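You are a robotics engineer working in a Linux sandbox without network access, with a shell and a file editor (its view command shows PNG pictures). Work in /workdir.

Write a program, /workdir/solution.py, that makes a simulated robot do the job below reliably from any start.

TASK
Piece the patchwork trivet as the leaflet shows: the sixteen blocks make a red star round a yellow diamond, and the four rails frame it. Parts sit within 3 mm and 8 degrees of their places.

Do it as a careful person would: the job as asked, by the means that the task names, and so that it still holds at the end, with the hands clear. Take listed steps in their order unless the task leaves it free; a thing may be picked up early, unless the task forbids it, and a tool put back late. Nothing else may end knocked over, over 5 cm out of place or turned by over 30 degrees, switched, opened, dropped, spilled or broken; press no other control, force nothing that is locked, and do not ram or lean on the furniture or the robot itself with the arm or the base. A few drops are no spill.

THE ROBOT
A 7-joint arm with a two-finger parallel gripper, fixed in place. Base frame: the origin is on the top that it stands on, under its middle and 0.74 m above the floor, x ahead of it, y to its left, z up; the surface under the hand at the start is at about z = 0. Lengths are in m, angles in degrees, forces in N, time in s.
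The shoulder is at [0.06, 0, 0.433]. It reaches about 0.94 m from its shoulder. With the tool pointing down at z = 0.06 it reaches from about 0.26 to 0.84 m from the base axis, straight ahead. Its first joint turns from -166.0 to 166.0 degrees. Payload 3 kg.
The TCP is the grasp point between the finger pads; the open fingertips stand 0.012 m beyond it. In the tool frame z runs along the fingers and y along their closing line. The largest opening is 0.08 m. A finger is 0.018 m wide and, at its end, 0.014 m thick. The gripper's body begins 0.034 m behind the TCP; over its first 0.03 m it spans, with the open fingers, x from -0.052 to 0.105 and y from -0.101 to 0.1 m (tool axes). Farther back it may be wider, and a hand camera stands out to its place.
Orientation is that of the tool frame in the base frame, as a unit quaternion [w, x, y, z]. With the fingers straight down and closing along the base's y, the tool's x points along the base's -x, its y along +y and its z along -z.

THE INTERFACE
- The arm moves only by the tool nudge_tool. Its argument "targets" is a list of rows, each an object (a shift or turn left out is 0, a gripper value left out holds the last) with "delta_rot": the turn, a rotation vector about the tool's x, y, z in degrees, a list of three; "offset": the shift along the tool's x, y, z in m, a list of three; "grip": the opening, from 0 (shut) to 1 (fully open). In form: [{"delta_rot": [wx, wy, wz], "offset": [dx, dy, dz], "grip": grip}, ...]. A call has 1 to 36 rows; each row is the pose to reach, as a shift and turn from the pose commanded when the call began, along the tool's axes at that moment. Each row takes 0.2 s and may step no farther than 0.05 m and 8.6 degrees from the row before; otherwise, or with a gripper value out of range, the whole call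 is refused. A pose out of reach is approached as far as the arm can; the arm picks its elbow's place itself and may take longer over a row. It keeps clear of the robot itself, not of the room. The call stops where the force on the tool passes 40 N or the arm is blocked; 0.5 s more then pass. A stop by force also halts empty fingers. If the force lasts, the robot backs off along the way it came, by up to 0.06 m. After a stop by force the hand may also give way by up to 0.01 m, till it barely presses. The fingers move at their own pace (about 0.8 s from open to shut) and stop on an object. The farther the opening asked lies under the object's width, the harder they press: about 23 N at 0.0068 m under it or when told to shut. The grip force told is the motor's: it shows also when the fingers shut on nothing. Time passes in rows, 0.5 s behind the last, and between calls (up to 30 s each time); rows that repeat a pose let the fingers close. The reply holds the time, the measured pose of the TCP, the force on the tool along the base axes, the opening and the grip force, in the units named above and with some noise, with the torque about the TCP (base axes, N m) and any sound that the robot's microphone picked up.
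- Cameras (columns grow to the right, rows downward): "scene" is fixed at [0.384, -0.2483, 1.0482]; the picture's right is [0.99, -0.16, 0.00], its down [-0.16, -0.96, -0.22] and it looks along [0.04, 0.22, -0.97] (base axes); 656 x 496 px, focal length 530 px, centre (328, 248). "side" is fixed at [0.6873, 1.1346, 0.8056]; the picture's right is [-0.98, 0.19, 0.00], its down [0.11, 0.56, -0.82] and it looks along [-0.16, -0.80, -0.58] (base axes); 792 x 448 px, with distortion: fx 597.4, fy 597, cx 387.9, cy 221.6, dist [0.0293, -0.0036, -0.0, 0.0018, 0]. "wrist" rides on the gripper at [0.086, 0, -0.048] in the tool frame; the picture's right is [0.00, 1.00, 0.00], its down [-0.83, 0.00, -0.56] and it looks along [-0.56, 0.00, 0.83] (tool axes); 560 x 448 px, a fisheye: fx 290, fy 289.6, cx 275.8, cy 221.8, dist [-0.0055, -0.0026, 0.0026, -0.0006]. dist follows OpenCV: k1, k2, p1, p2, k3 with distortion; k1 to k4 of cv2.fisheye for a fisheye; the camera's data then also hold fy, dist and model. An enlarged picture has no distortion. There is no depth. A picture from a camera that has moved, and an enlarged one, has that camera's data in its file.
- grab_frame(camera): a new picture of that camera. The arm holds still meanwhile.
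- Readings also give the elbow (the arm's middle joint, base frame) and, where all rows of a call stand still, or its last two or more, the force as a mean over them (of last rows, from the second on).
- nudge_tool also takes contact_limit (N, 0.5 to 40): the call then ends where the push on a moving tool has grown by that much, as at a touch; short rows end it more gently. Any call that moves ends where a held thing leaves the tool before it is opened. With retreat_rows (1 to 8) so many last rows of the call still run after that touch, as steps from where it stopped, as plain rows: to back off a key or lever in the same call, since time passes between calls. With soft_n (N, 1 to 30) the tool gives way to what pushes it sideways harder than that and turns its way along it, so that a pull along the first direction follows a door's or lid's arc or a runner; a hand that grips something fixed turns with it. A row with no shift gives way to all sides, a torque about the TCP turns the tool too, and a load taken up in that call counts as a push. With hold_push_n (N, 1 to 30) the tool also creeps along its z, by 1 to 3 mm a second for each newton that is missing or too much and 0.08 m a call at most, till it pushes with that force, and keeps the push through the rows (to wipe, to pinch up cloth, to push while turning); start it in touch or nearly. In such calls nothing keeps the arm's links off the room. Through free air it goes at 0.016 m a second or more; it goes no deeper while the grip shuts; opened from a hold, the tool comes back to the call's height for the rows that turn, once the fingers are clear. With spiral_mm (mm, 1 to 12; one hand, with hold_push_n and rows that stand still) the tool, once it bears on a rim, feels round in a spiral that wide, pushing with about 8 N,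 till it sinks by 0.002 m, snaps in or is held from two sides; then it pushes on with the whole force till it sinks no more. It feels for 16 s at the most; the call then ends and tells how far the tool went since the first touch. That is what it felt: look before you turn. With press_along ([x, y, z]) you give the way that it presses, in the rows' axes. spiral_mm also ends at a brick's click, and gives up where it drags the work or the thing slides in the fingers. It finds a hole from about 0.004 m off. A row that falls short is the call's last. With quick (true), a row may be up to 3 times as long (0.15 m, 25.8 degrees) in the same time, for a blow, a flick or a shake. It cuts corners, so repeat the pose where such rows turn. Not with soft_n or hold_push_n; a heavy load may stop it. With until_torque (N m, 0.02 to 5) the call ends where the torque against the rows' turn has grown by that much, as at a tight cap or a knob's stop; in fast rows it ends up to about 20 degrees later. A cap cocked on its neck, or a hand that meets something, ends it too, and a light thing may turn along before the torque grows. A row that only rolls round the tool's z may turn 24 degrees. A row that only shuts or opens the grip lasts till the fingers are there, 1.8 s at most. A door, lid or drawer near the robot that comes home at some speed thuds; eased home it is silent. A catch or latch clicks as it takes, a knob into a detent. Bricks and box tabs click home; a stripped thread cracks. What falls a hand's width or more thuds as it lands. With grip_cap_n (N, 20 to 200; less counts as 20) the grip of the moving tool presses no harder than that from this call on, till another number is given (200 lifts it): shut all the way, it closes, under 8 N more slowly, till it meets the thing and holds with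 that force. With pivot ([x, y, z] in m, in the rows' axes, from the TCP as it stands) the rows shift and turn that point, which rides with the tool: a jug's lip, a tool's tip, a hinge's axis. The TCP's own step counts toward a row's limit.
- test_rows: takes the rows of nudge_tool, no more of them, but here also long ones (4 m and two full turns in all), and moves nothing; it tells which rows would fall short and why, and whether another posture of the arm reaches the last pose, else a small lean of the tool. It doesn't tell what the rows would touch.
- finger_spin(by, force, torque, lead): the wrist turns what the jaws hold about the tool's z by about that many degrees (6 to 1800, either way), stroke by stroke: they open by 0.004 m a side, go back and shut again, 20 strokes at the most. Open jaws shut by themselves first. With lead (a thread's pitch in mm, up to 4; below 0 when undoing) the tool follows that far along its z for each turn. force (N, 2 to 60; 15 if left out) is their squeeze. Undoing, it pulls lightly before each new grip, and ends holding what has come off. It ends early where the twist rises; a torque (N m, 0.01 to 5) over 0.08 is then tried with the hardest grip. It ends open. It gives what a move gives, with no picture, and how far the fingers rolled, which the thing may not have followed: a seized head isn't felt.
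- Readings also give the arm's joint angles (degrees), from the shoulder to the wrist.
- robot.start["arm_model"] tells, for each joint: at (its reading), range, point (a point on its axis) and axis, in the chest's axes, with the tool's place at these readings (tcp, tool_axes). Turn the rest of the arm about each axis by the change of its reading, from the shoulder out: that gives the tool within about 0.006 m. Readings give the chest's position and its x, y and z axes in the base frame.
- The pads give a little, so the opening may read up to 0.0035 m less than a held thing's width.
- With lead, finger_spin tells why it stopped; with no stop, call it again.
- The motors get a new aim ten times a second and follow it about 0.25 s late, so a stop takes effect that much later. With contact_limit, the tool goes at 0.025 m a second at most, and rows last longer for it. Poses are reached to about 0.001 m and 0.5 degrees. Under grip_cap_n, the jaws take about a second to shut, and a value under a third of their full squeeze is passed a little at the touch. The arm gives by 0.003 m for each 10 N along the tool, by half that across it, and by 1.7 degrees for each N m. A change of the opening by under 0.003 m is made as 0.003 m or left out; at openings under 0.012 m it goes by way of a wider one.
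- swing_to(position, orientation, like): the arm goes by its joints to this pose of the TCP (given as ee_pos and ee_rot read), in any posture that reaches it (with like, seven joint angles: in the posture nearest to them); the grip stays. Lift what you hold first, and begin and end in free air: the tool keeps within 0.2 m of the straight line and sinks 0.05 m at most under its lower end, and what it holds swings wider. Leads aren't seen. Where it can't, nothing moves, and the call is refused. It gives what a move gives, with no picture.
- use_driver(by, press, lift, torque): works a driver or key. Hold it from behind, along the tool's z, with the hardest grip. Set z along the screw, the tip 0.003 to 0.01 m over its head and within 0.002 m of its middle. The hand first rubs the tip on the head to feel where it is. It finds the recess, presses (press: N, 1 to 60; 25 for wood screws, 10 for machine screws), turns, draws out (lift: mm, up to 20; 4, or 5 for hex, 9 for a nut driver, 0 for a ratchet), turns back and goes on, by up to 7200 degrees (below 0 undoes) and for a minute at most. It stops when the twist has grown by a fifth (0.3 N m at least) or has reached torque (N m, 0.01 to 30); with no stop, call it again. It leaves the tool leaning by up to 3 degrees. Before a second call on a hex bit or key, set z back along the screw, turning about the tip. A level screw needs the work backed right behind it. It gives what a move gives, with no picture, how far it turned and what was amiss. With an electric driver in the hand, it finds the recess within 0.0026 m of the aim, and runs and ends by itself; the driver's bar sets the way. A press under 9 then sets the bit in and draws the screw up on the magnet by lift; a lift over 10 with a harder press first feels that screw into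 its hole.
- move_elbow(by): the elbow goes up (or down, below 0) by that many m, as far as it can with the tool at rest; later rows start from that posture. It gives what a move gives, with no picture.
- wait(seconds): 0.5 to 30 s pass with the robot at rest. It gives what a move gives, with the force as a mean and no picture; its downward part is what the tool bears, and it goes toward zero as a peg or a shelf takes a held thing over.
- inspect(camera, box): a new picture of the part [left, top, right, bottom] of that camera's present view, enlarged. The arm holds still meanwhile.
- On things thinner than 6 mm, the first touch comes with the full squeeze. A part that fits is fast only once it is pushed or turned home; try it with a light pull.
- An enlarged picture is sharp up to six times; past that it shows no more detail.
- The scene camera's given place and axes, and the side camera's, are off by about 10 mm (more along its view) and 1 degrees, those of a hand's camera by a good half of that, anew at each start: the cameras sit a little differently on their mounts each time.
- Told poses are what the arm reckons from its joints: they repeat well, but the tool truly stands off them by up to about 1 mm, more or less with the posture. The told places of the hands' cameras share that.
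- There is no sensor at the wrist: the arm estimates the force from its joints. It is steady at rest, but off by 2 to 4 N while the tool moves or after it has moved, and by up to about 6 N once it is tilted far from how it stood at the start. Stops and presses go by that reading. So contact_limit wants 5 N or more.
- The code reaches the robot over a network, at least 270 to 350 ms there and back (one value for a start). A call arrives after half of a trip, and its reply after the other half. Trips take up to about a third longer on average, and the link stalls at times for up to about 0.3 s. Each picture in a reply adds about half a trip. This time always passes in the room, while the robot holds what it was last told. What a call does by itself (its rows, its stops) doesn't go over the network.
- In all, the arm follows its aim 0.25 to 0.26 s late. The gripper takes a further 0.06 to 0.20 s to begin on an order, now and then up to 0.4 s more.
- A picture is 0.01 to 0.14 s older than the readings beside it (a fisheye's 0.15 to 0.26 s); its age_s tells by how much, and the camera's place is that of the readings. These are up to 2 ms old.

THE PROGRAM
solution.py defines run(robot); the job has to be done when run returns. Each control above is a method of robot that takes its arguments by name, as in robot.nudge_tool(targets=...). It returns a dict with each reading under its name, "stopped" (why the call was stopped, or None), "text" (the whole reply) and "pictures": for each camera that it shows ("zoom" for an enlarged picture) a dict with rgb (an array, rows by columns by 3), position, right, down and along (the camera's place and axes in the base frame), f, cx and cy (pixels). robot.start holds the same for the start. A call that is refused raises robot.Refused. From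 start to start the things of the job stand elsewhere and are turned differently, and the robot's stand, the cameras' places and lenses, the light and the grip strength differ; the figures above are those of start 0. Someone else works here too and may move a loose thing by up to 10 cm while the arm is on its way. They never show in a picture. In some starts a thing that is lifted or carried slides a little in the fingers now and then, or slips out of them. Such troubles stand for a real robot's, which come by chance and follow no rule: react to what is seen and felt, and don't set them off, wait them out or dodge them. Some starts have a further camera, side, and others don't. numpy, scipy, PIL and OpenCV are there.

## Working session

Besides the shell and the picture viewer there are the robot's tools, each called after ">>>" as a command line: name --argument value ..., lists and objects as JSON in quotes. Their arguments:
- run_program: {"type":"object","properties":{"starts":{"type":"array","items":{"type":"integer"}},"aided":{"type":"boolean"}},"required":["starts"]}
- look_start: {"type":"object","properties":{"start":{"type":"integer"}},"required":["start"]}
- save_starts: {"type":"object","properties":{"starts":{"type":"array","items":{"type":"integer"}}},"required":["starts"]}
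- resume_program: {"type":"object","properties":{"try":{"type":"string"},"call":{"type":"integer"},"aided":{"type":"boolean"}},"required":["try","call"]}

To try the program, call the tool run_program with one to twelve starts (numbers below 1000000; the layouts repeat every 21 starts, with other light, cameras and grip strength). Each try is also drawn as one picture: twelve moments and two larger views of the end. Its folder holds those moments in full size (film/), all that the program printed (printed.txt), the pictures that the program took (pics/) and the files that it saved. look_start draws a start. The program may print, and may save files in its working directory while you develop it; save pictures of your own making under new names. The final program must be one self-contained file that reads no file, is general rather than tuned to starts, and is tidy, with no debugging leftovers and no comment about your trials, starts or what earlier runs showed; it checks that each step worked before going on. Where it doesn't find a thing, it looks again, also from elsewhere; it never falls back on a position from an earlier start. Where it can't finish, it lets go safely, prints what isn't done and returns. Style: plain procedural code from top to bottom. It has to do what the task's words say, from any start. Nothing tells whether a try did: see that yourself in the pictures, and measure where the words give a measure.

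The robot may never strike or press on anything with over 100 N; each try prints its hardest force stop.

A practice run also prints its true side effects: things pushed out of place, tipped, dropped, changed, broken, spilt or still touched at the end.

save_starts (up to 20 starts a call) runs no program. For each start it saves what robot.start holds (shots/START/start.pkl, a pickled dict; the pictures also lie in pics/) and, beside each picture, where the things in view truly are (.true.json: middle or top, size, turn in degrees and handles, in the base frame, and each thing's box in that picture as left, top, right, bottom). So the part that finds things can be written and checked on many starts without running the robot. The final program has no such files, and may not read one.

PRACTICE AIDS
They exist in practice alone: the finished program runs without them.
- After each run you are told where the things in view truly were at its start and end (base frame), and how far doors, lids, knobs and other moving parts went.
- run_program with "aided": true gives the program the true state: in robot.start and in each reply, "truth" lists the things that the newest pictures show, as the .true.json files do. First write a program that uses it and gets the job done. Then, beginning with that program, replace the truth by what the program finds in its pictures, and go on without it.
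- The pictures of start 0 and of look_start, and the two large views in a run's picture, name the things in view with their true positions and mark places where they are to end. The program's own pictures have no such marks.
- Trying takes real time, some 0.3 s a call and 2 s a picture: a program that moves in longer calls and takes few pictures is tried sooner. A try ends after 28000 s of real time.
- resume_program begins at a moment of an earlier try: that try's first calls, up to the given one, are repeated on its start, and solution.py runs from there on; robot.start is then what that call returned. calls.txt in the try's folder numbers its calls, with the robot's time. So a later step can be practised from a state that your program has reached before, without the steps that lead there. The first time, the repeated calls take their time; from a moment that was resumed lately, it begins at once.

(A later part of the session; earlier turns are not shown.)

```bash
cd /workdir; cat src/i_seat.py; cat dev/t39.py; cat dev/e13.py
```

```text
# ---------------------------------------------------------------- room at a seat

def seating_ways(seat, board, grasps):
    """For hand poses in the part's frame: the ways down to where the fingertips just clear the neighbours' tops."""
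    ways = []
    for hand in board @ seat["at"] @ grasps:
        depth = board[2, 3] + seat["at"][2, 3] - tip_height(hand)
        ways.append([raised(hand, height) for height in (0.036, 0.022 if seat["kind"] == "rail" else 0.019, depth + 0.0008)])
    return np.array(ways)


def rate_seating(seat, board, grasps):
    load = carry_all(inverse(grasps), part_points(seat["kind"], np.eye(4)))
    return rate_ways(seating_ways(seat, board, grasps), grip_widths(seat["kind"], grasps) + 0.006, load, board=board)


def seating_costs(seat, board):
    """The fine grasps, each with what it costs to seat the part with it."""
    grasps, costs = fine_grasps(seat["kind"])
    costs = costs + rate_seating(seat, board, grasps.reshape(-1, 4, 4))[0].reshape(costs.shape)
    if len(like_turns(seat["kind"])) > 1:
        costs[:] = costs.min(0)
    return grasps.reshape(-1, 4, 4), costs.ravel()


def plan_slide(shift):
    """The best hand pose for drawing the board along by the two tall pegs at a corner, with its joint angles; or None."""
    pegs = [at for at, size in free_pegs() if size == TALL_PEG]
    hands = [S["board"] @ hand_pose((*(a + b) / 2, TIP + 0.004), np.degrees(np.arctan2(*(a - b)[::-1])) + 90)
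             for a, b in itertools.permutations(pegs, 2) if np.linalg.norm(a - b) < 0.05]
    if not hands:
        return None
    ways = np.stack([raised(hands, 0.04), hands], 1)
    awkward, joints = rate_ways(ways, PEG_GRIP + 0.01)
    awkward += rate_ways(pose(shift) @ ways, PEG_GRIP + 0.01, board=pose(shift) @ S["board"])[0]
    best = awkward.argmin()
    return (hands[best], joints[best]) if np.isfinite(awkward[best]) else None


def slide_board(shift, hand, joints):
    set_grip(PEG_GRIP + 0.01)
    travel(raised(hand, 0.04), joints)
    if not board_is_there(look()):
        return find_board_again()
    settle_at(raised(hand, 0.018))
    if not feel(hand, step=0.003) and not set_grip(PEG_GRIP - 0.008) and abs(S["opening"] - PEG_GRIP) < 0.004:
        feel(pose(shift) @ S["hand"], 18, 0.004)
        moved = (S["hand"] - hand)[:3, 3] * (1, 1, 0)
        S.update(board=pose(moved) @ S["board"], slid=S["slid"] + moved)
    set_grip(PEG_GRIP + 0.01)
    move(raised(S["hand"], 0.04))
    find_board_again()


def make_room(needy):
    """Slide the board a little if that gives the hand more room at these seats, by 45 mm at most in all. Returns whether it did."""
    def awkwardness(seat, board):
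        return np.clip(seating_costs(seat, board)[1].min() - 2, 0, 20)

    needy = sorted(needy, key=lambda seat: -awkwardness(seat, S["board"]))
    rim = box_points((-BOARD_HALF, -BOARD_HALF, 0), (BOARD_HALF, BOARD_HALF, 0), 0.01)
    best = sum(awkwardness(seat, S["board"]) for seat in needy) - 1, None
    for length, angle in itertools.product((0.015, 0.025, 0.035, 0.043), range(0, 360, 15)):
        shift = carry(spin(yaw_of(S["board"]) + angle), (length, 0, 0)) - S["slid"]
        board = pose(shift) @ S["board"]
        points = carry(board, rim)
        room = min(low_distance(points, loose_boxes()).min(), tall_distance(points).min() + 0.003, stand_distance(points).min())
        new = np.abs(carry(inverse(S["board as mapped"]), points)[:, :2]).max(1) > BOARD_HALF + 0.02
        cost = 30 * np.linalg.norm(shift) + min((S["heights"][map_cell(points[new])] > MAT_THICK * 0.75).sum() / 4, 3)
        for seat in needy:
            cost += awkwardness(seat, board) if room > 0.002 and cost < best[0] else np.inf
        if cost < best[0] and (plan := plan_slide(shift)):
            best = cost, (shift, *plan)
    if best[1]:
        slide_board(*best[1])
    return bool(best[1])


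def room_at(seat):
    """The grasps with which the seat can be filled and their costs, after sliding the board where that is needed."""
    rails = [other for other in S["seats"] if other["kind"] == "rail" and not other["filled"] and other is not seat]
    while seat.setdefault("slides", 0) < 3:
        if all(seating_costs(other, S["board"])[1].min() < 4 for other in [seat] + rails * (seat["kind"] == "rail")):
            break
        seat["slides"] += 1
        if not make_room([seat] + rails):
            break
    return seating_costs(seat, S["board"])


# ---------------------------------------------------------------- choosing a part

def easiest(parts, grasps, costs, limit):
    """The part that is easiest to take, if any costs less than the limit."""
    best = None
    for part in parts:
        plan = plan_pick(part, grasps, costs)
        if plan and plan["cost"] < limit:
            best, limit = part, plan["cost"] - 0.3
        if limit < 1:
            break
    return best


def clear_the_way():
    """Move a part that lies on the board, or one by the robot's stand that the growing trivet would wall in."""
    for part in sorted(S["parts"], key=lambda part: radius_of(part["at"][:3, 3])):
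        cramped = radius_of(part["at"][:3, 3]) < 0.2 and part.get("tries", 0) < 2
        if cramped:
            part["tries"] = part.get("tries", 0) + 1
            grasps, costs = fine_grasps(part["kind"])
            cramped = not easiest([part], grasps.reshape(-1, 4, 4), costs.ravel(), 3)
        if over_board(part["kind"], part["at"]):
            find_board_again()
            if "eye" in part and is_seated(part):
                forget(part)
                return True
        if (cramped or over_board(part["kind"], part["at"])) and move_out(part):
            return True
    return False


def fetch(seat):
    """Take a part for the seat. One that cannot be taken suitably is first moved to where it can."""
    kind = seat["kind"]
    grasps, costs = room_at(seat)
    if not np.isfinite(costs.min()):
        raise RuntimeError("the hand has no room at the seat")
    if not any_loose(kind):
        search_everywhere(kind)
    parts = sorted((part for part in S["parts"] if part["kind"] == kind), key=lambda part: apart(part["at"], S["board"]))
    costs = np.where(costs < costs.min() + 2.6, costs - costs.min(), np.inf)
    part = easiest(parts, grasps, costs, 5)
    if part:
        pick(part, grasps, costs)
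        return
    parts += [part for part in S["parts"] if part["kind"] in UNNAMED]
    crowd = [other for other in S["parts"] if any(0 < apart(other["at"], part["at"]) < 0.08 for part in parts)]
    if not any(move_out(part) for part in parts + crowd):
        for part in parts:
            forget(part)
        raise RuntimeError("no such part can be reached" if parts else "no such part is to be seen")


# ---------------------------------------------------------------- seating a part

def plan_seating(seat):
    """The best way to seat the part as it is held, and the joint angles at its start; None if there is none."""
    grasps = np.array([spin(turn) @ inverse(S["held"]["at"]) for turn in like_turns(seat["kind"])])
    awkward, joints = rate_seating(seat, S["board"], grasps)
    ways = seating_ways(seat, S["board"], grasps)
    best = (awkward + detour(ways[:, 0], joints)).argmin()
    return (ways[best], joints[best]) if np.isfinite(awkward[best]) else None


def settle_at(hand):
    """Move to the pose and correct what is left over."""
    for attempt in range(4):
        stopped = move(hand)
        if stopped:
            raise RuntimeError(stopped)
        if apart(S["hand"], hand) < 0.0005 and abs(wrap(yaw_of(S["hand"]) - yaw_of(hand))) < 0.3:
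            return


def sink_swaying(height, radius):
    """Let the hand down to this height in small circles, so that a part finds its pegs."""
    shares = np.linspace(0, 1, 36)[1:]
    sway = radius * np.interp(shares, (0, 0.1, 0.75, 0.95), (0, 1, 1, 0)) * np.exp(10j * np.pi * shares)
    drop = (height - S["hand"][2, 3]) * shares
    return move(*(pose(shift) @ S["hand"] for shift in zip(sway.real, sway.imag, drop)), contact_limit=12)


def lower_onto_seat(seat):
    """Carry the part over its seat, measure both from there and let it down. Returns whether it got there."""
    looked, misses = False, 0
    for attempt in range(10):
        plan = plan_seating(seat)
        if plan is None:
            return False
        (hover, low, deepest), joints = plan
        if not nearly_at(hover):
            travel(hover, joints)
            looked = False
        if not looked:
            if not measure_grip():
                return False
            looked = board_is_there(look())
            if not looked:
                find_board_again()
            continue
        settle_at(low)
        if seat["kind"] == "rail" or misses:
            stopped = sink_swaying(deepest[2, 3], 0.0015)
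        else:
            stopped = feel(raised(S["hand"], deepest[2, 3] - S["hand"][2, 3]), 8, 0.003)
        if not holding() or not stopped or S["hand"][2, 3] < deepest[2, 3] + 0.001:
            return True
        move(hover)
        looked, misses = False, misses + 1
        if misses == 3:
            break
    return False


def press_home(seat):
    """Press on the part with the shut fingers; the height of the touch tells whether it is seated.

    One that has caught on its peg or on a neighbour is rubbed round until it drops.
    """
    top = S["level"] + seat["at"][2, 3]
    set_grip(0)
    feel(raised(S["hand"], top + 0.005 - tip_height(S["hand"])), step=0.005)
    height = touch_down(top - 0.005, 9)
    for radius in (0.003, 0.005):
        if height is not None and top + 0.0015 < height < top + 0.009:
            sink_swaying(S["hand"][2, 3] - 0.002, radius)
            move(raised(S["hand"], 0.005))
            height = touch_down(top - 0.005, 9)
    move(raised(S["hand"], 0.05))
    return height is not None and abs(height - top) < 0.0015


def let_go(seat):
    """Let the part drop home. Returns whether it sits there."""
    set_grip(2 * half_size(seat["kind"])[1] + 0.007)
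    S["held"] = None
    move(raised(S["hand"], 0.018))
    return press_home(seat)


def recover():
    """After trouble: get the hand up, and look for a part that it has lost."""
    note(S["robot"].wait(seconds=0.5))
    rise_clear()
    if S["held"] and not holding():
        kind, S["held"] = S["held"]["kind"], None
        search_near(S["hand"][:3, 3], kind)


def try_to_fill(seat):
    """One step towards filling the seat. Returns whether its part now sits there."""
    if S["held"]:
        measure_grip()
        set_aside()
    if clear_the_way():
        return False
    above = part_points(seat["kind"], raised(S["board"] @ seat["at"], 0.01))
    for part in S["parts"]:
        if box_distance(above, *box_of(part["kind"], part["at"])).min() < -0.002:
            look_again_for(part)
            raise RuntimeError("a loose part lies in the way")
    fetch(seat)
    if not S["held"]:
        return False
    if not lower_onto_seat(seat):
        set_aside()
        return False
    if let_go(seat):
        return True
    find_board_again()
    search_near((S["board"] @ seat["at"])[:3, 3], seat["kind"])
    return False


def fill(seat):
    """Bring a part to the seat, trying again after whatever goes wrong."""
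    troubles, recovered = 0, True
    for attempt in range(24):
        try:
            if not recovered:
                recovered = True
                recover()
            seat["filled"] = try_to_fill(seat)
        except (RuntimeError, S["robot"].Refused) as trouble:
            print(f"Trouble with a {seat['kind']} part: {trouble}")
            troubles, recovered = troubles + 1, False
        if seat["filled"] or troubles > 5:
            break
    S["shunned"].clear()


# ---------------------------------------------------------------- the job

def shows_part(view, seat):
    at = S["board"] @ seat["at"]
    if seat["kind"] == "rail":
        colour = colour_at(view, at, np.array([(x, 0, 0) for x in np.linspace(-0.06, 0.06, 9)]))
        return colour is not None and ratio(colour, 0, 1) > 0.03
    kind, seen = name_block(view, at)
    return kind == seat["kind"] and np.allclose(seen, at)


def check_trivet():
    """Look the trivet over, and feel where the pictures leave a doubt. A seat that fails counts as empty again."""
    doubtful, views = [seat for seat in S["seats"] if seat["filled"]], []
    for attempt in range(3):
        view = view_from_above(S["board"][:3, 3], 0.24, 0.16, views)
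        if view is None or not board_is_there(view):
            find_board_again()
            continue
        views.append(view)
        doubtful = [seat for seat in doubtful if not shows_part(view, seat)]
        if not doubtful:
            return
    for seat in doubtful:
        above = carry(S["board"] @ seat["at"], (0, 0.005 * (seat["kind"] == "rail"), 0.04))
        if go_to_best([hand_pose(above, yaw_of(S["board"]) + turn) for turn in range(0, 360, 90)], 0):
            seat["filled"] = press_home(seat)


def piece_trivet():
    survey()
    for attempt in range(3):
        for seat in S["seats"]:
            blocks_missing = any(not other["filled"] and other["kind"] != "rail" for other in S["seats"])
            if not seat["filled"] and not (seat["kind"] == "rail" and blocks_missing):
                fill(seat)
        if S["held"] and holding():
            set_aside()
        check_trivet()
        if all(seat["filled"] for seat in S["seats"]):
            return


def withdraw():
    """Put down whatever is still held, and take the hand up."""
    if S["held"] and holding():
        feel(raised(S["hand"], 0.003 - tip_height(S["hand"])), step=0.004)
        release()
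    move(raised(S["hand"], max(0.0, 0.14 - S["hand"][2, 3])))


def run(robot):
    begin(robot)
    try:
        piece_trivet()
    except (RuntimeError, robot.Refused) as trouble:
        print(f"Giving up: {trouble}")
    withdraw()
    missing = [f"{number} ({seat['kind']})" for number, seat in enumerate(S["seats"], 1) if not seat["filled"]]
    print("Not done: no part at seats " + ", ".join(missing) if missing else "The trivet is pieced.")
exec(open('/workdir/dev/lib.py').read())
def slide_board(shift,hand,joints):
    print('  slide at',k,shift*1000,'in board',(inverse(S['board'])[:3,:3]@shift)*1000,_p(inverse(S['board'])@hand),joints); S['board']=pose(shift)@S['board']; S['slid']=S['slid']+shift
for f in sys.argv[1:]:
    S.clear(); S.update(pickle.load(open(f,'rb'))); S.setdefault('board as mapped',S['board']); S.setdefault('slid',np.zeros(3)); S.setdefault('shunned',[])
    print(f); t=time.time()
    c=[]
    for k,s in enumerate(S['seats']):
        c.append(room_at(s)[1].min()); s['filled']=True
        P=[p for p in S['parts'] if p['kind']==s['kind']]
        if P: forget(min(P,key=lambda p:apart(p['at'],S['board'])))
    print(np.array(c),'%.0fs'%(time.time()-t))

_los = lower_onto_seat
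_rng = np.random.default_rng(2)
_RUN, _FIRST = '023_start29', 13
def lower_onto_seat(seat):
    if seat.get('dropped', 0) >= 2: return _los(seat)
    plan = plan_seating(seat)
    if plan is None: return False
    seat['dropped'] = seat.get('dropped', 0) + 1
    (hover, low, deepest), joints = plan
    travel(hover, joints)
    for k in range(20):
        shift = (S['board'] - hover)[:3, 3] * (1, 1, 0) * _rng.uniform(-.1, .3) + (*_rng.uniform(-.015, .015, 2), 0.012)
        goal = pose(shift) @ hover @ pose(turn=(0, _rng.uniform(-3, 3) * (1 if seat['kind'] == 'rail' else 6), _rng.uniform(-25, 25)))
        if min(np.min(hand_room(np.array([goal, raised(goal, .02)]), .06, held_points())), 1) > 0.001: move(goal); break
    say('DROP', _p(S['hand'])); set_grip(S['opening'] + .015); move(raised(S['hand'], .02)); set_grip(0)
    raise RuntimeError('dropped on purpose')
def survey():
    robot = S['robot']
    S.update(_pk.load(open(f'/workdir/runs/{_RUN}/S.pkl', 'rb')), robot=robot); unmap_parts()
    f = open(f'/workdir/runs/{_RUN}/views.pkl', 'rb')
    while True:
        e = _pk.load(f)
        if e['state']['seats'][_FIRST - 1]['filled']: break
    S.update(e['state']); note(robot.start); _dump('S.pkl')
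def begin(robot): S['robot'] = robot
```

```bash
cd /workdir; cat src/a_head.py; cat src/f_arm.py
```

```text
"""Piece the patchwork trivet: sixteen blocks row by row, then the four rails.

Everything is measured with the hand camera. Poses are 4x4 matrices in the base frame.
"""
import itertools

import cv2
import numpy as np
from scipy import ndimage
from scipy.optimize import least_squares
from scipy.spatial.transform import Rotation

# The kit, in metres. A part's frame is at the middle of its top face, z up; the
# coloured corner of a block (red or blue) lies towards (+x, +y). A block that lies
# upside down shows bare wood with a hole and is "blank"; one that leans is "tumbled".
UNNAMED = ("blank", "tumbled")
BOARD_HALF, BOARD_THICK = 0.1148, 0.011
PITCH = 0.046
BLOCK_HALF, BLOCK_THICK, BLOCK_CHAMFER = 0.0225, 0.014, 0.0015
PAINT_HALF, SOCKET_RADIUS = 0.0217, 0.0045
RAIL_HALF, RAIL_THICK = (0.103, 0.011), 0.014
RAIL_SEAT, HOLE_X, HOLE_RADIUS = (-0.0112, 0.1037), 0.075, 0.0043
MAT_THICK = 0.008
PEG_GRIP = 0.051  # across the two tall pegs at a corner
SHORT_PEG, TALL_PEG = (0.0042, 0.0062, 0.002), (0.0037, 0.0162, 0.0015)  # radius, height, chamfer

# The robot.
SHOULDER = np.array([0.06, 0.0, 0.433])
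TIP, FULL_OPEN = 0.012, 0.08
CAMERA_AT, CAMERA_LEAN = (0.086, 0.0, -0.048), 34.2
HAND_BOXES = (((-0.021, -0.102, -0.11), (0.021, 0.102, -0.035)), ((0.075, -0.015, -0.087), (0.108, 0.015, -0.047)),
              ((0.03, -0.007, -0.095), (0.07, 0.007, -0.066)), ((-0.053, -0.025, -0.085), (-0.027, 0.025, -0.045)))
PLATE = (-0.2, -0.135, 0.074), (0.155, 0.215, 0.103)  # the arm stands on it, and it overhangs the table
COLUMN_RADIUS, PEDESTAL_RADIUS = 0.075, 0.115

S = {}  # what is known so far: the latest readings, the parts, the map


# ---------------------------------------------------------------- geometry

def pose(at=(0, 0, 0), turn=(0, 0, 0)):
    """A pose from a place and a rotation vector in degrees."""
    T = np.eye(4)
    T[:3, :3] = Rotation.from_rotvec(np.array(turn, float), degrees=True).as_matrix()
    T[:3, 3] = at
    return T


def spin(degrees):
    return pose(turn=(0, 0, degrees))


def inverse(T):
    return np.linalg.inv(T)


def raised(T, height):
    return pose((0, 0, height)) @ T


def carry(T, points):
    return np.asarray(points) @ T[:3, :3].T + T[:3, 3]


def carry_all(poses, points):
    """Points (P, 3) or (N, P, 3) carried by each of N poses."""
    return points @ poses[:, :3, :3].transpose(0, 2, 1) + poses[:, None, :3, 3]


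def rotation_of(T):
    return Rotation.from_matrix(T[:3, :3]).as_rotvec(degrees=True)


def yaw_of(T):
    return np.degrees(np.arctan2(T[..., 1, 0], T[..., 0, 0]))


def tilt_of(T):
    return np.degrees(np.arccos(min(1.0, abs(T[2, 2]))))


def wrap(angle, period=360):
    return (angle + period / 2) % period - period / 2


def apart(A, B):
    """Level distance between two poses."""
    return np.linalg.norm(A[:2, 3] - B[:2, 3])


def azimuth(point):
    return np.degrees(np.arctan2(point[..., 1] - SHOULDER[1], point[..., 0] - SHOULDER[0]))


def radius_of(point):
    return np.linalg.norm(point[..., :2] - SHOULDER[:2], axis=-1)


def hand_pose(at, yaw, lean=0.0):
    """Fingers down, the camera's side towards yaw, leaning about the closing line."""
    return pose(at, (0, 0, yaw)) @ pose(turn=(180, 0, 0)) @ pose(turn=(0, lean, 0))


def polar(radius, angle, z):
    return SHOULDER[0] + radius * np.cos(np.radians(angle)), radius * np.sin(np.radians(angle)), z


def camera_on_hand():
    return pose(CAMERA_AT, (0, -CAMERA_LEAN, 0)) @ spin(90)


def levelled(T, z):
    return pose((T[0, 3], T[1, 3], z), (0, 0, yaw_of(T)))


def like_turns(kind):
    """The turns after which a part looks the same."""
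    return {"cream": (0, 90, 180, 270), "rail": (0, 180)}.get(kind, (0,))


def half_size(kind):
    """Half length, half width and thickness of a part."""
    return (*RAIL_HALF, RAIL_THICK) if kind == "rail" else (BLOCK_HALF, BLOCK_HALF, BLOCK_THICK)


def box_of(kind, T):
    hx, hy, thick = half_size(kind)
    return T, np.array([-hx, -hy, -thick]), np.array([hx, hy, 0.0])


def box_points(low, high, step):
    """Points on a box's surface."""
    ticks = [np.linspace(a, b, int(np.ceil((b - a) / step - 1e-6)) + 1) for a, b in zip(low, high)]
    grid = np.stack(np.meshgrid(*ticks), -1).reshape(-1, 3)
    return grid[(np.isclose(grid, low) | np.isclose(grid, high)).any(1)]


def box_distance(points, T, low, high):
    local = (points - T[:3, 3]) @ T[:3, :3]
    gap = np.maximum(low - local, local - high)
    return np.linalg.norm(np.maximum(gap, 0), axis=-1) + np.minimum(gap.max(-1), 0)


# ---------------------------------------------------------------- the arm's kinematics

def load_arm(start):
    model, chest = start["arm_model"], np.array(start["chest position"])
    points, axes = np.array(model["point"]) + chest, np.array(model["axis"])
    axes /= np.linalg.norm(axes, axis=1, keepdims=True)
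    twists = np.zeros((7, 4, 4))
    for twist, point, axis in zip(twists, points, axes):
        twist[:3, :3], twist[:3, 3] = np.cross(np.eye(3), axis), np.cross(point, axis)
    tool = pose(model["tcp"] + chest)
    tool[:3, :3] = Rotation.from_matrix(np.transpose(model["tool_axes"])).as_matrix()
    wrist, forearm, across = points[4], -axes[4], axes[5]
    balls = [(4, wrist + forearm * a + across * b, r) for a, b, r in (
        (0, 0, 0.056), (0, 0.075, 0.058), (0.08, 0.09, 0.046), (0.16, 0.07, 0.05), (0.24, 0.01, 0.06), (0.33, 0, 0.062))]
    balls += [(6, carry(tool, at), r) for *at, r in (
        (0, 0, -0.14, 0.047), (0, 0, -0.2, 0.047), (0, 0, -0.255, 0.047), (0.03, -0.06, -0.135, 0.034))]
    S["arm"] = {"points": points, "axes": axes, "twists": twists, "tool": tool, "balls": balls,
                "at": np.array(model["at"]), "limits": np.transpose(model["range"])}


def chain(joints):
    """For joint angles (N, 7): how each link has moved from the model's posture, and the hand's pose."""
    arm, T, links = S["arm"], np.eye(4), []
    for twist, angle in zip(arm["twists"], np.radians(joints - arm["at"]).T[..., None, None]):
        T = T @ (np.eye(4) + np.sin(angle) * twist + (1 - np.cos(angle)) * (twist @ twist))
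        links.append(T)
    return links, T @ arm["tool"]


def solve_arm(hands, joints, elbow_up=False):
    """Joint angles near the given ones that reach the poses and keep off the limits, and which of them do."""
    arm = S["arm"]
    low, high = arm["limits"] + [[8], [-8]]
    upright = np.array([0, 0, 2e-5, 0, 0, 0, 0])
    for step in range(30):
        links, reached = chain(joints)
        turn = Rotation.from_matrix(hands[:, :3, :3] @ reached[:, :3, :3].transpose(0, 2, 1)).as_rotvec()
        error = np.hstack([hands[:, :3, 3] - reached[:, :3, 3], 0.3 * turn])
        axes = np.stack([T[:, :3, :3] @ axis for T, axis in zip(links, arm["axes"])], 1)
        points = np.stack([T[:, :3, :3] @ point + T[:, :3, 3] for T, point in zip(links, arm["points"])], 1)
        slopes = np.concatenate([np.cross(axes, reached[:, None, :3, 3] - points), 0.3 * axes], 2)
        excess = np.radians(np.clip(joints, low, high) - joints)
        pull = upright * (elbow_up and step < 22)
        weight = 0.02 * (excess != 0) + pull + (2e-3 if step < 8 else 1e-4)
        wish = slopes @ error[..., None] + (0.02 * excess - pull * np.radians(joints))[..., None]
        change = np.linalg.solve(slopes @ slopes.transpose(0, 2, 1) + weight[..., None] * np.eye(7), wish)[..., 0]
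        joints = joints + np.degrees(change) / np.maximum(1, np.abs(change).max(1, keepdims=True) / 0.4)
    return joints, (np.abs(error).max(1) < 0.001) & (np.abs(excess).max(1) < 0.06)


def first_guesses(hands):
    """Postures to solve from: the plain one, with the last joint wound either way, and the wrist flipped either way."""
    angle, guesses = azimuth(hands[:, :3, 3]), []
    for aside, flip, wound in ((0, 0, 20), (0, 0, -110), (20, 145, -45), (-20, -145, -45)):
        last = wrap(angle + aside + 180 - yaw_of(hands) - flip - wound / 2 + 22) + wound / 2 - 22
        guesses.append(np.column_stack(np.broadcast_arrays(angle + aside, 30, 0, 135, flip, 20, last)))
    return np.array(guesses, float)


# ---------------------------------------------------------------- room round the hand

BODY_POINTS = np.vstack([box_points(low, high, 0.019) for low, high in HAND_BOXES])
FINGER_POINTS = np.vstack([box_points((-0.009, 0, -0.009), (0.009, 0.0145, TIP), 0.009),
                           box_points((-0.0105, 0.01, -0.034), (0.0105, 0.027, -0.017), 0.018)])


def part_points(kind, T):
    return carry(T, box_points(*box_of(kind, T)[1:], 0.015))


def stand_distance(points):
    column = np.hypot(radius_of(points), np.maximum(points[..., 2] - SHOULDER[2], 0)) - COLUMN_RADIUS
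    pedestal = np.maximum(np.linalg.norm(points[..., :2], axis=-1) - PEDESTAL_RADIUS, points[..., 2] - PLATE[0][2])
    return np.minimum.reduce([box_distance(points, np.eye(4), *np.array(PLATE)), column, pedestal])


def board_boxes(board):
    boxes = [(board, np.array([-BOARD_HALF, -BOARD_HALF, -BOARD_THICK]), np.array([BOARD_HALF, BOARD_HALF, 0]))]
    for (x, y), (radius, height, _) in free_pegs():
        r = radius + 0.001
        boxes.append((board @ pose((x, y, 0)), np.array([-r, -r, 0]), np.array([r, r, height])))
    return boxes + seated_boxes(board)


def loose_boxes(but=None):
    boxes = (box_of(part["kind"], part["at"]) for part in S["parts"] if part is not but)
    return [(T, low - 0.0015, high + 0.0015) for T, low, high in boxes]


def low_distance(points, boxes):
    """Distance from each point to the nearest of the boxes, where it is under 0.03."""
    flat = points.reshape(-1, 3)
    distance = np.full(len(flat), 0.03)
    index = np.flatnonzero(flat[:, 2] < 0.085)
    x, y = flat[index, 0], flat[index, 1]
    for T, low, high in boxes:
        reach = np.linalg.norm(low) + 0.03
        near = index[(abs(x - T[0, 3]) < reach) & (abs(y - T[1, 3]) < reach)]
        if len(near):
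            distance[near] = np.minimum(distance[near], box_distance(flat[near], T, low, high))
    return distance.reshape(points.shape[:-1])


def hand_room(hands, opening, load=None, touching=False, target=None, board=None):
    """Spare room round the hand's body with its load, and round the fingers, for each pose.

    load holds points of the carried part in the hand's frame; when touching, it may rest on low things.
    target is the loose part that the fingers go for.
    """
    boxes = board_boxes(S["board"] if board is None else board) if "board" in S else []
    others = boxes + loose_boxes(target)
    wary = 0.0 if S["calibrated"] else 0.015
    points = carry_all(hands, BODY_POINTS)
    body = np.minimum.reduce([low_distance(points, boxes + loose_boxes()) - 0.004, floor_distance(points) - 0.004,
                              tall_distance(points) - 0.007 - wary, stand_distance(points) - 0.004]).min(1)
    if load is not None:
        points = carry_all(hands, load)
        body = np.minimum(body, np.minimum(tall_distance(points) + 0.006 * touching, stand_distance(points) - 0.003).min(1))
        if not touching:
            body = np.minimum(body, np.minimum(low_distance(points, others), floor_distance(points)).min(1) - 0.004)
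    finger = FINGER_POINTS + np.reshape(opening, (-1, 1, 1)) * (0, 0.5, 0)
    points = carry_all(hands, np.concatenate([finger, finger * (1, -1, 1)], 1))
    fingers = np.minimum.reduce([low_distance(points, others), points[..., 2],
                                 tall_distance(points) + 0.003 - wary, stand_distance(points) - 0.004]).min(1)
    return body, fingers


def arm_room(joints):
    links, _ = chain(joints)
    room = np.inf
    for link, centre, radius in S["arm"]["balls"]:
        points = links[link][:, :3, :3] @ centre + links[link][:, :3, 3]
        room = np.minimum(room, np.minimum(tall_distance(points) - 0.012, stand_distance(points)) - radius)
    return room


def rate_ways(ways, opening, load=None, target=None, board=None):
    """How awkward each way is (inf if it cannot be done), and the joint angles at its start.

    A way is a few hand poses joined by straight moves, from free air down to the work.
    Poses that have failed before are shunned.
    """
    ways = np.asarray(ways)
    count = len(ways)
    opening = np.broadcast_to(opening, count)
    load = None if load is None else np.broadcast_to(load, (count, *load.shape[-2:]))
    body, fingers, alive = np.full(count, np.inf), np.full(count, np.inf), np.arange(count)
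    cost, start = np.full(count, np.inf), np.zeros((count, 7))
    for k in reversed(range(ways.shape[1])):
        room = hand_room(ways[alive, k], opening[alive], None if load is None else load[alive], k > 0, target, board)
        body[alive], fingers[alive] = np.minimum(body[alive], room[0]), np.minimum(fingers[alive], room[1])
        alive = alive[(body[alive] > 0) & (fingers[alive] > 0)]
        if not len(alive):
            return cost, start
    guesses = first_guesses(ways[alive, -1])
    tiled = np.tile(ways[alive], (len(guesses), 1, 1, 1))
    joints, good = solve_arm(tiled[:, -1], guesses.reshape(-1, 7), elbow_up=True)
    room = arm_room(joints)
    for k in reversed(range(ways.shape[1] - 1)):
        before = joints
        joints, reached = solve_arm(tiled[:, k], joints)
        good &= reached & (np.abs(joints - before).max(1) < 30)
        room = np.minimum(room, arm_room(joints))
    margin = np.abs(joints[:, None] - S["arm"]["limits"]).min((1, 2))
    posture = np.abs(joints[:, 2]) / 25 + np.abs(joints[:, 4]) / 100 + np.clip(1 - margin / 20, 0, 1) + np.clip(1 - room / 0.02, 0, 1)
    posture = np.where(good & (room > 0), posture, np.inf).reshape(len(guesses), -1)
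    start[alive] = joints.reshape(len(guesses), -1, 7)[posture.argmin(0), np.arange(len(alive))]
    cost[alive] = posture.min(0) + np.clip(1 - body[alive] / 0.015, 0, 1) + np.clip(1 - fingers[alive] / 0.005, 0, 1)
    for shunned in S["shunned"]:
        gap = np.abs(ways - shunned)[..., :3, :]
        cost += 2.5 * ((gap[..., 3].max(-1) < 0.012) & (gap[..., :3].max((-2, -1)) < 0.15)).any(1)
    return cost, start


# ---------------------------------------------------------------- moving

def note(reply):
    """Keep a reply's readings, in the frame that the hand camera's places are told in. Returns why it stopped."""
    w, x, y, z = reply["ee_rot"]
    hand = pose(reply["ee_pos"] + S["shift"])
    hand[:3, :3] = Rotation.from_quat([x, y, z, w]).as_matrix()
    S.update(hand=hand, joints=np.array(reply["joint angles"]), opening=reply["grip_width"])
    return reply["stopped"]


def rows_through(goals, step):
    rows, last = [], np.eye(4)
    for goal in inverse(S["hand"]) @ goals:
        leg = inverse(last) @ goal
        count = int(max(np.linalg.norm(leg[:3, 3]) / step, np.linalg.norm(rotation_of(leg)) / 6)) + 1
        for share in np.arange(1, count + 1) / count:
            T = last @ pose(leg[:3, 3] * share, rotation_of(leg) * share)
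            rows.append({"offset": T[:3, 3].tolist(), "delta_rot": rotation_of(T).tolist()})
        last = goal
    return rows


def move(*goals, step=0.02, **options):
    """Straight moves through the goals. Returns why the arm stopped short, if it did."""
    rows = rows_through(goals, step)
    stopped = note(S["robot"].nudge_tool(targets=rows[:36], **options))
    return move(goals[-1], step=step, **options) if len(rows) > 36 and not stopped else stopped


def feel(goal, force=7, step=0.0012):
    """A slow straight move that ends at a touch. Returns whether there was one: felt, or shown by the hand staying above the goal."""
    return bool(move(goal, step=step, contact_limit=force)) or S["hand"][2, 3] > goal[2, 3] + 0.0025


def set_grip(opening):
    return note(S["robot"].nudge_tool(targets=[{"grip": float(np.clip(opening / FULL_OPEN, 0, 1))}]))


def held_points():
    return part_points(S["held"]["kind"], S["held"]["at"]) if S["held"] else None


def room_along(postures):
    """Least spare room while the joints go straight from each posture to the next."""
    steps = [np.linspace(a, b, int((np.abs(b - a) * (1, 1, 1, 1, 0.5, 0.5, 0.25)).max()) + 2) for a, b in zip(postures, postures[1:])]
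    joints = np.vstack(steps)
    body, fingers = hand_room(chain(joints)[1], S["opening"], held_points())
    return min(body.min(), fingers.min() - 0.004, arm_room(joints).min())


def route(start, end, rise, middle, timing):
    """Postures from start to end on which the hand keeps its height.

    It may rise on the way, keep to a middle radius, and turn early or late (timing under or over 1).
    """
    a, b = chain(np.array([start, end]))[1][:, :3, 3]
    radii = radius_of(np.array([a, b]))
    legs = int(max(np.ptp(radii) / 0.15, abs(end[0] - start[0]) / 50, np.abs(end - start)[2:6].max() / 60)) + 1
    shares = np.linspace(0, 1, max(legs, 3 if middle or timing != 1 else 1) + 1)
    shares = shares if rise else shares[1:-1]
    if not len(shares):
        return [start, end]
    joints = start + (end - start) * shares[:, None]
    joints[:, 6] = start[6] + (end[6] - start[6]) * shares ** timing
    hands = chain(joints)[1]
    for hand, share in zip(hands, shares):
        radius = middle if middle and 0 < share < 1 else radii[0] + share * (radii[1] - radii[0])
        hand[:3, 3] = polar(radius, azimuth(hand[:3, 3]), a[2] + share * (b[2] - a[2]) + rise)
    return [start, *solve_arm(hands, joints)[0], end]


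def swing(hand, posture):
    x, y, z, w = Rotation.from_matrix(hand[:3, :3]).as_quat().tolist()
    stopped = note(S["robot"].swing_to(position=(hand[:3, 3] - S["shift"]).tolist(), orientation=[w, x, y, z], like=posture.tolist()))
    if stopped:
        raise RuntimeError(stopped)


def rise_clear():
    """Go straight up until the fingers and their load are above the parts, as far as there is room overhead."""
    load = held_points()
    lowest = carry(S["hand"], FINGER_POINTS if load is None else np.vstack([FINGER_POINTS, load]))[:, 2].min()
    hands = np.array([raised(S["hand"], height) for height in np.arange(0, max(LOW_TOP + 0.006 - lowest, 0) + 0.004, 0.005)])
    room = hand_room(hands, S["opening"], load, touching=True)[0]
    free = np.minimum.accumulate(room) > min(room[0], 0.001) - 0.001
    if free.sum() > 1:
        move(hands[free][-1], step=0.012)


def back_off():
    """Leave a cramped place by a short straight move, outwards or upwards. Returns whether there was room for one."""
    outward = np.array(polar(1, azimuth(S["hand"][:3, 3]), 0)) - (SHOULDER[0], 0, 0)
    steps = [(0.06, 0.015), (0.04, 0.04), (0, 0.05), (-0.04, 0.04)]
    for out, up in steps if radius_of(S["hand"][:3, 3]) < 0.4 else steps[::-1]:
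        hands = np.array([pose((outward * out + (0, 0, up)) * share) @ S["hand"] for share in (0, 0.25, 0.5, 0.75, 1)])
        room = np.minimum(*hand_room(hands, S["opening"], held_points()))
        if room[1:].min() > min(room[0], 0.002) - 0.001:
            return not move(hands[-1], step=0.012, contact_limit=15)
    return False


def travel(goal, joints):
    """Go through free air to the goal in the given posture, as low as there is room for and the arm allows."""
    rise_clear()
    rises = (0, 0.025, 0.06, 0.12, 0.2, 0.3)
    for attempt, lowest in enumerate((0, 1, 0, 2, 3)):
        if attempt in (2, 4):
            back_off()
        start = S["joints"]
        wanted = min(room_along([start, start]) - 0.002, room_along([joints, joints]) - 0.002, 0.006)
        routes = (route(start, joints, rise, middle, timing) for rise in rises[lowest:]
                  for middle in (None, 0.42, 0.32)[lowest % 2:] for timing in (1, 4, 0.25))
        postures = next((r for r in routes if room_along(r) > wanted), None)
        if postures is None:
            continue
        try:
            for posture, hand in zip(postures[1:], [*chain(np.array(postures))[1][1:-1], goal]):
                swing(hand, posture)
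            return
        except S["robot"].Refused:
            continue
    S["shunned"].append(goal)
    raise RuntimeError("no free route")


def look(point=None, half=None):
    """A picture from the hand camera: all of it, or enlarged to what lies within half of the point."""
    if point is None:
        picture = S["robot"].grab_frame(camera="wrist")["pictures"]["wrist"]
    else:
        lens = dict(S["lens"], told=S["hand"] @ camera_on_hand())
        rows, columns = lens["rgb"].shape[:2]
        centre = np.clip(project(lens, np.array(point)), 20, (columns - 20, rows - 20))
        span = max(47, lens["focal"][0] * np.arctan2(half, np.linalg.norm(camera_of(lens)[:3, 3] - point)))
        box = np.clip([centre - span, centre + span], 0, (columns, rows)).astype(int).ravel().tolist()
        picture = S["robot"].inspect(camera="wrist", box=box)["pictures"]["zoom"]
    view = make_view(picture, S["opening"])
    S["shift"] = S["shift"] + 0.15 * (view["hand"][:3, 3] - S["hand"][:3, 3])
    S["hand"] = view["hand"]
    return view


def viewing_pose(point, yaw, lean, distance):
    """The hand pose whose camera looks straight at the point."""
    hand = hand_pose((0, 0, 0), yaw, lean)
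    return pose(point - carry(hand @ camera_on_hand(), (0, 0, distance))) @ hand


def nearly_at(hand):
    step = inverse(S["hand"]) @ hand
    return (np.linalg.norm(step[..., :3, 3], axis=-1) < 0.025) & (Rotation.from_matrix(step[..., :3, :3]).magnitude() < np.radians(22))


def detour(hands, joints):
    """What it costs to get to each pose; staying where the hand is counts as a gain."""
    return np.where(nearly_at(hands), -0.5, np.abs(joints - S["joints"]).max(1) / 300)


def go_to_best(hands, costs):
    """Travel to the handiest of the poses that the arm can get to. Returns whether it did."""
    awkward, joints = rate_ways(np.array(hands)[:, None], S["opening"], held_points())
    total = awkward + costs + np.abs(joints - S["joints"]).max(1) / 200
    for index in np.argsort(total)[:4]:
        if np.isfinite(total[index]):
            try:
                travel(hands[index], joints[index])
                return True
            except RuntimeError:
                continue
    return False
```

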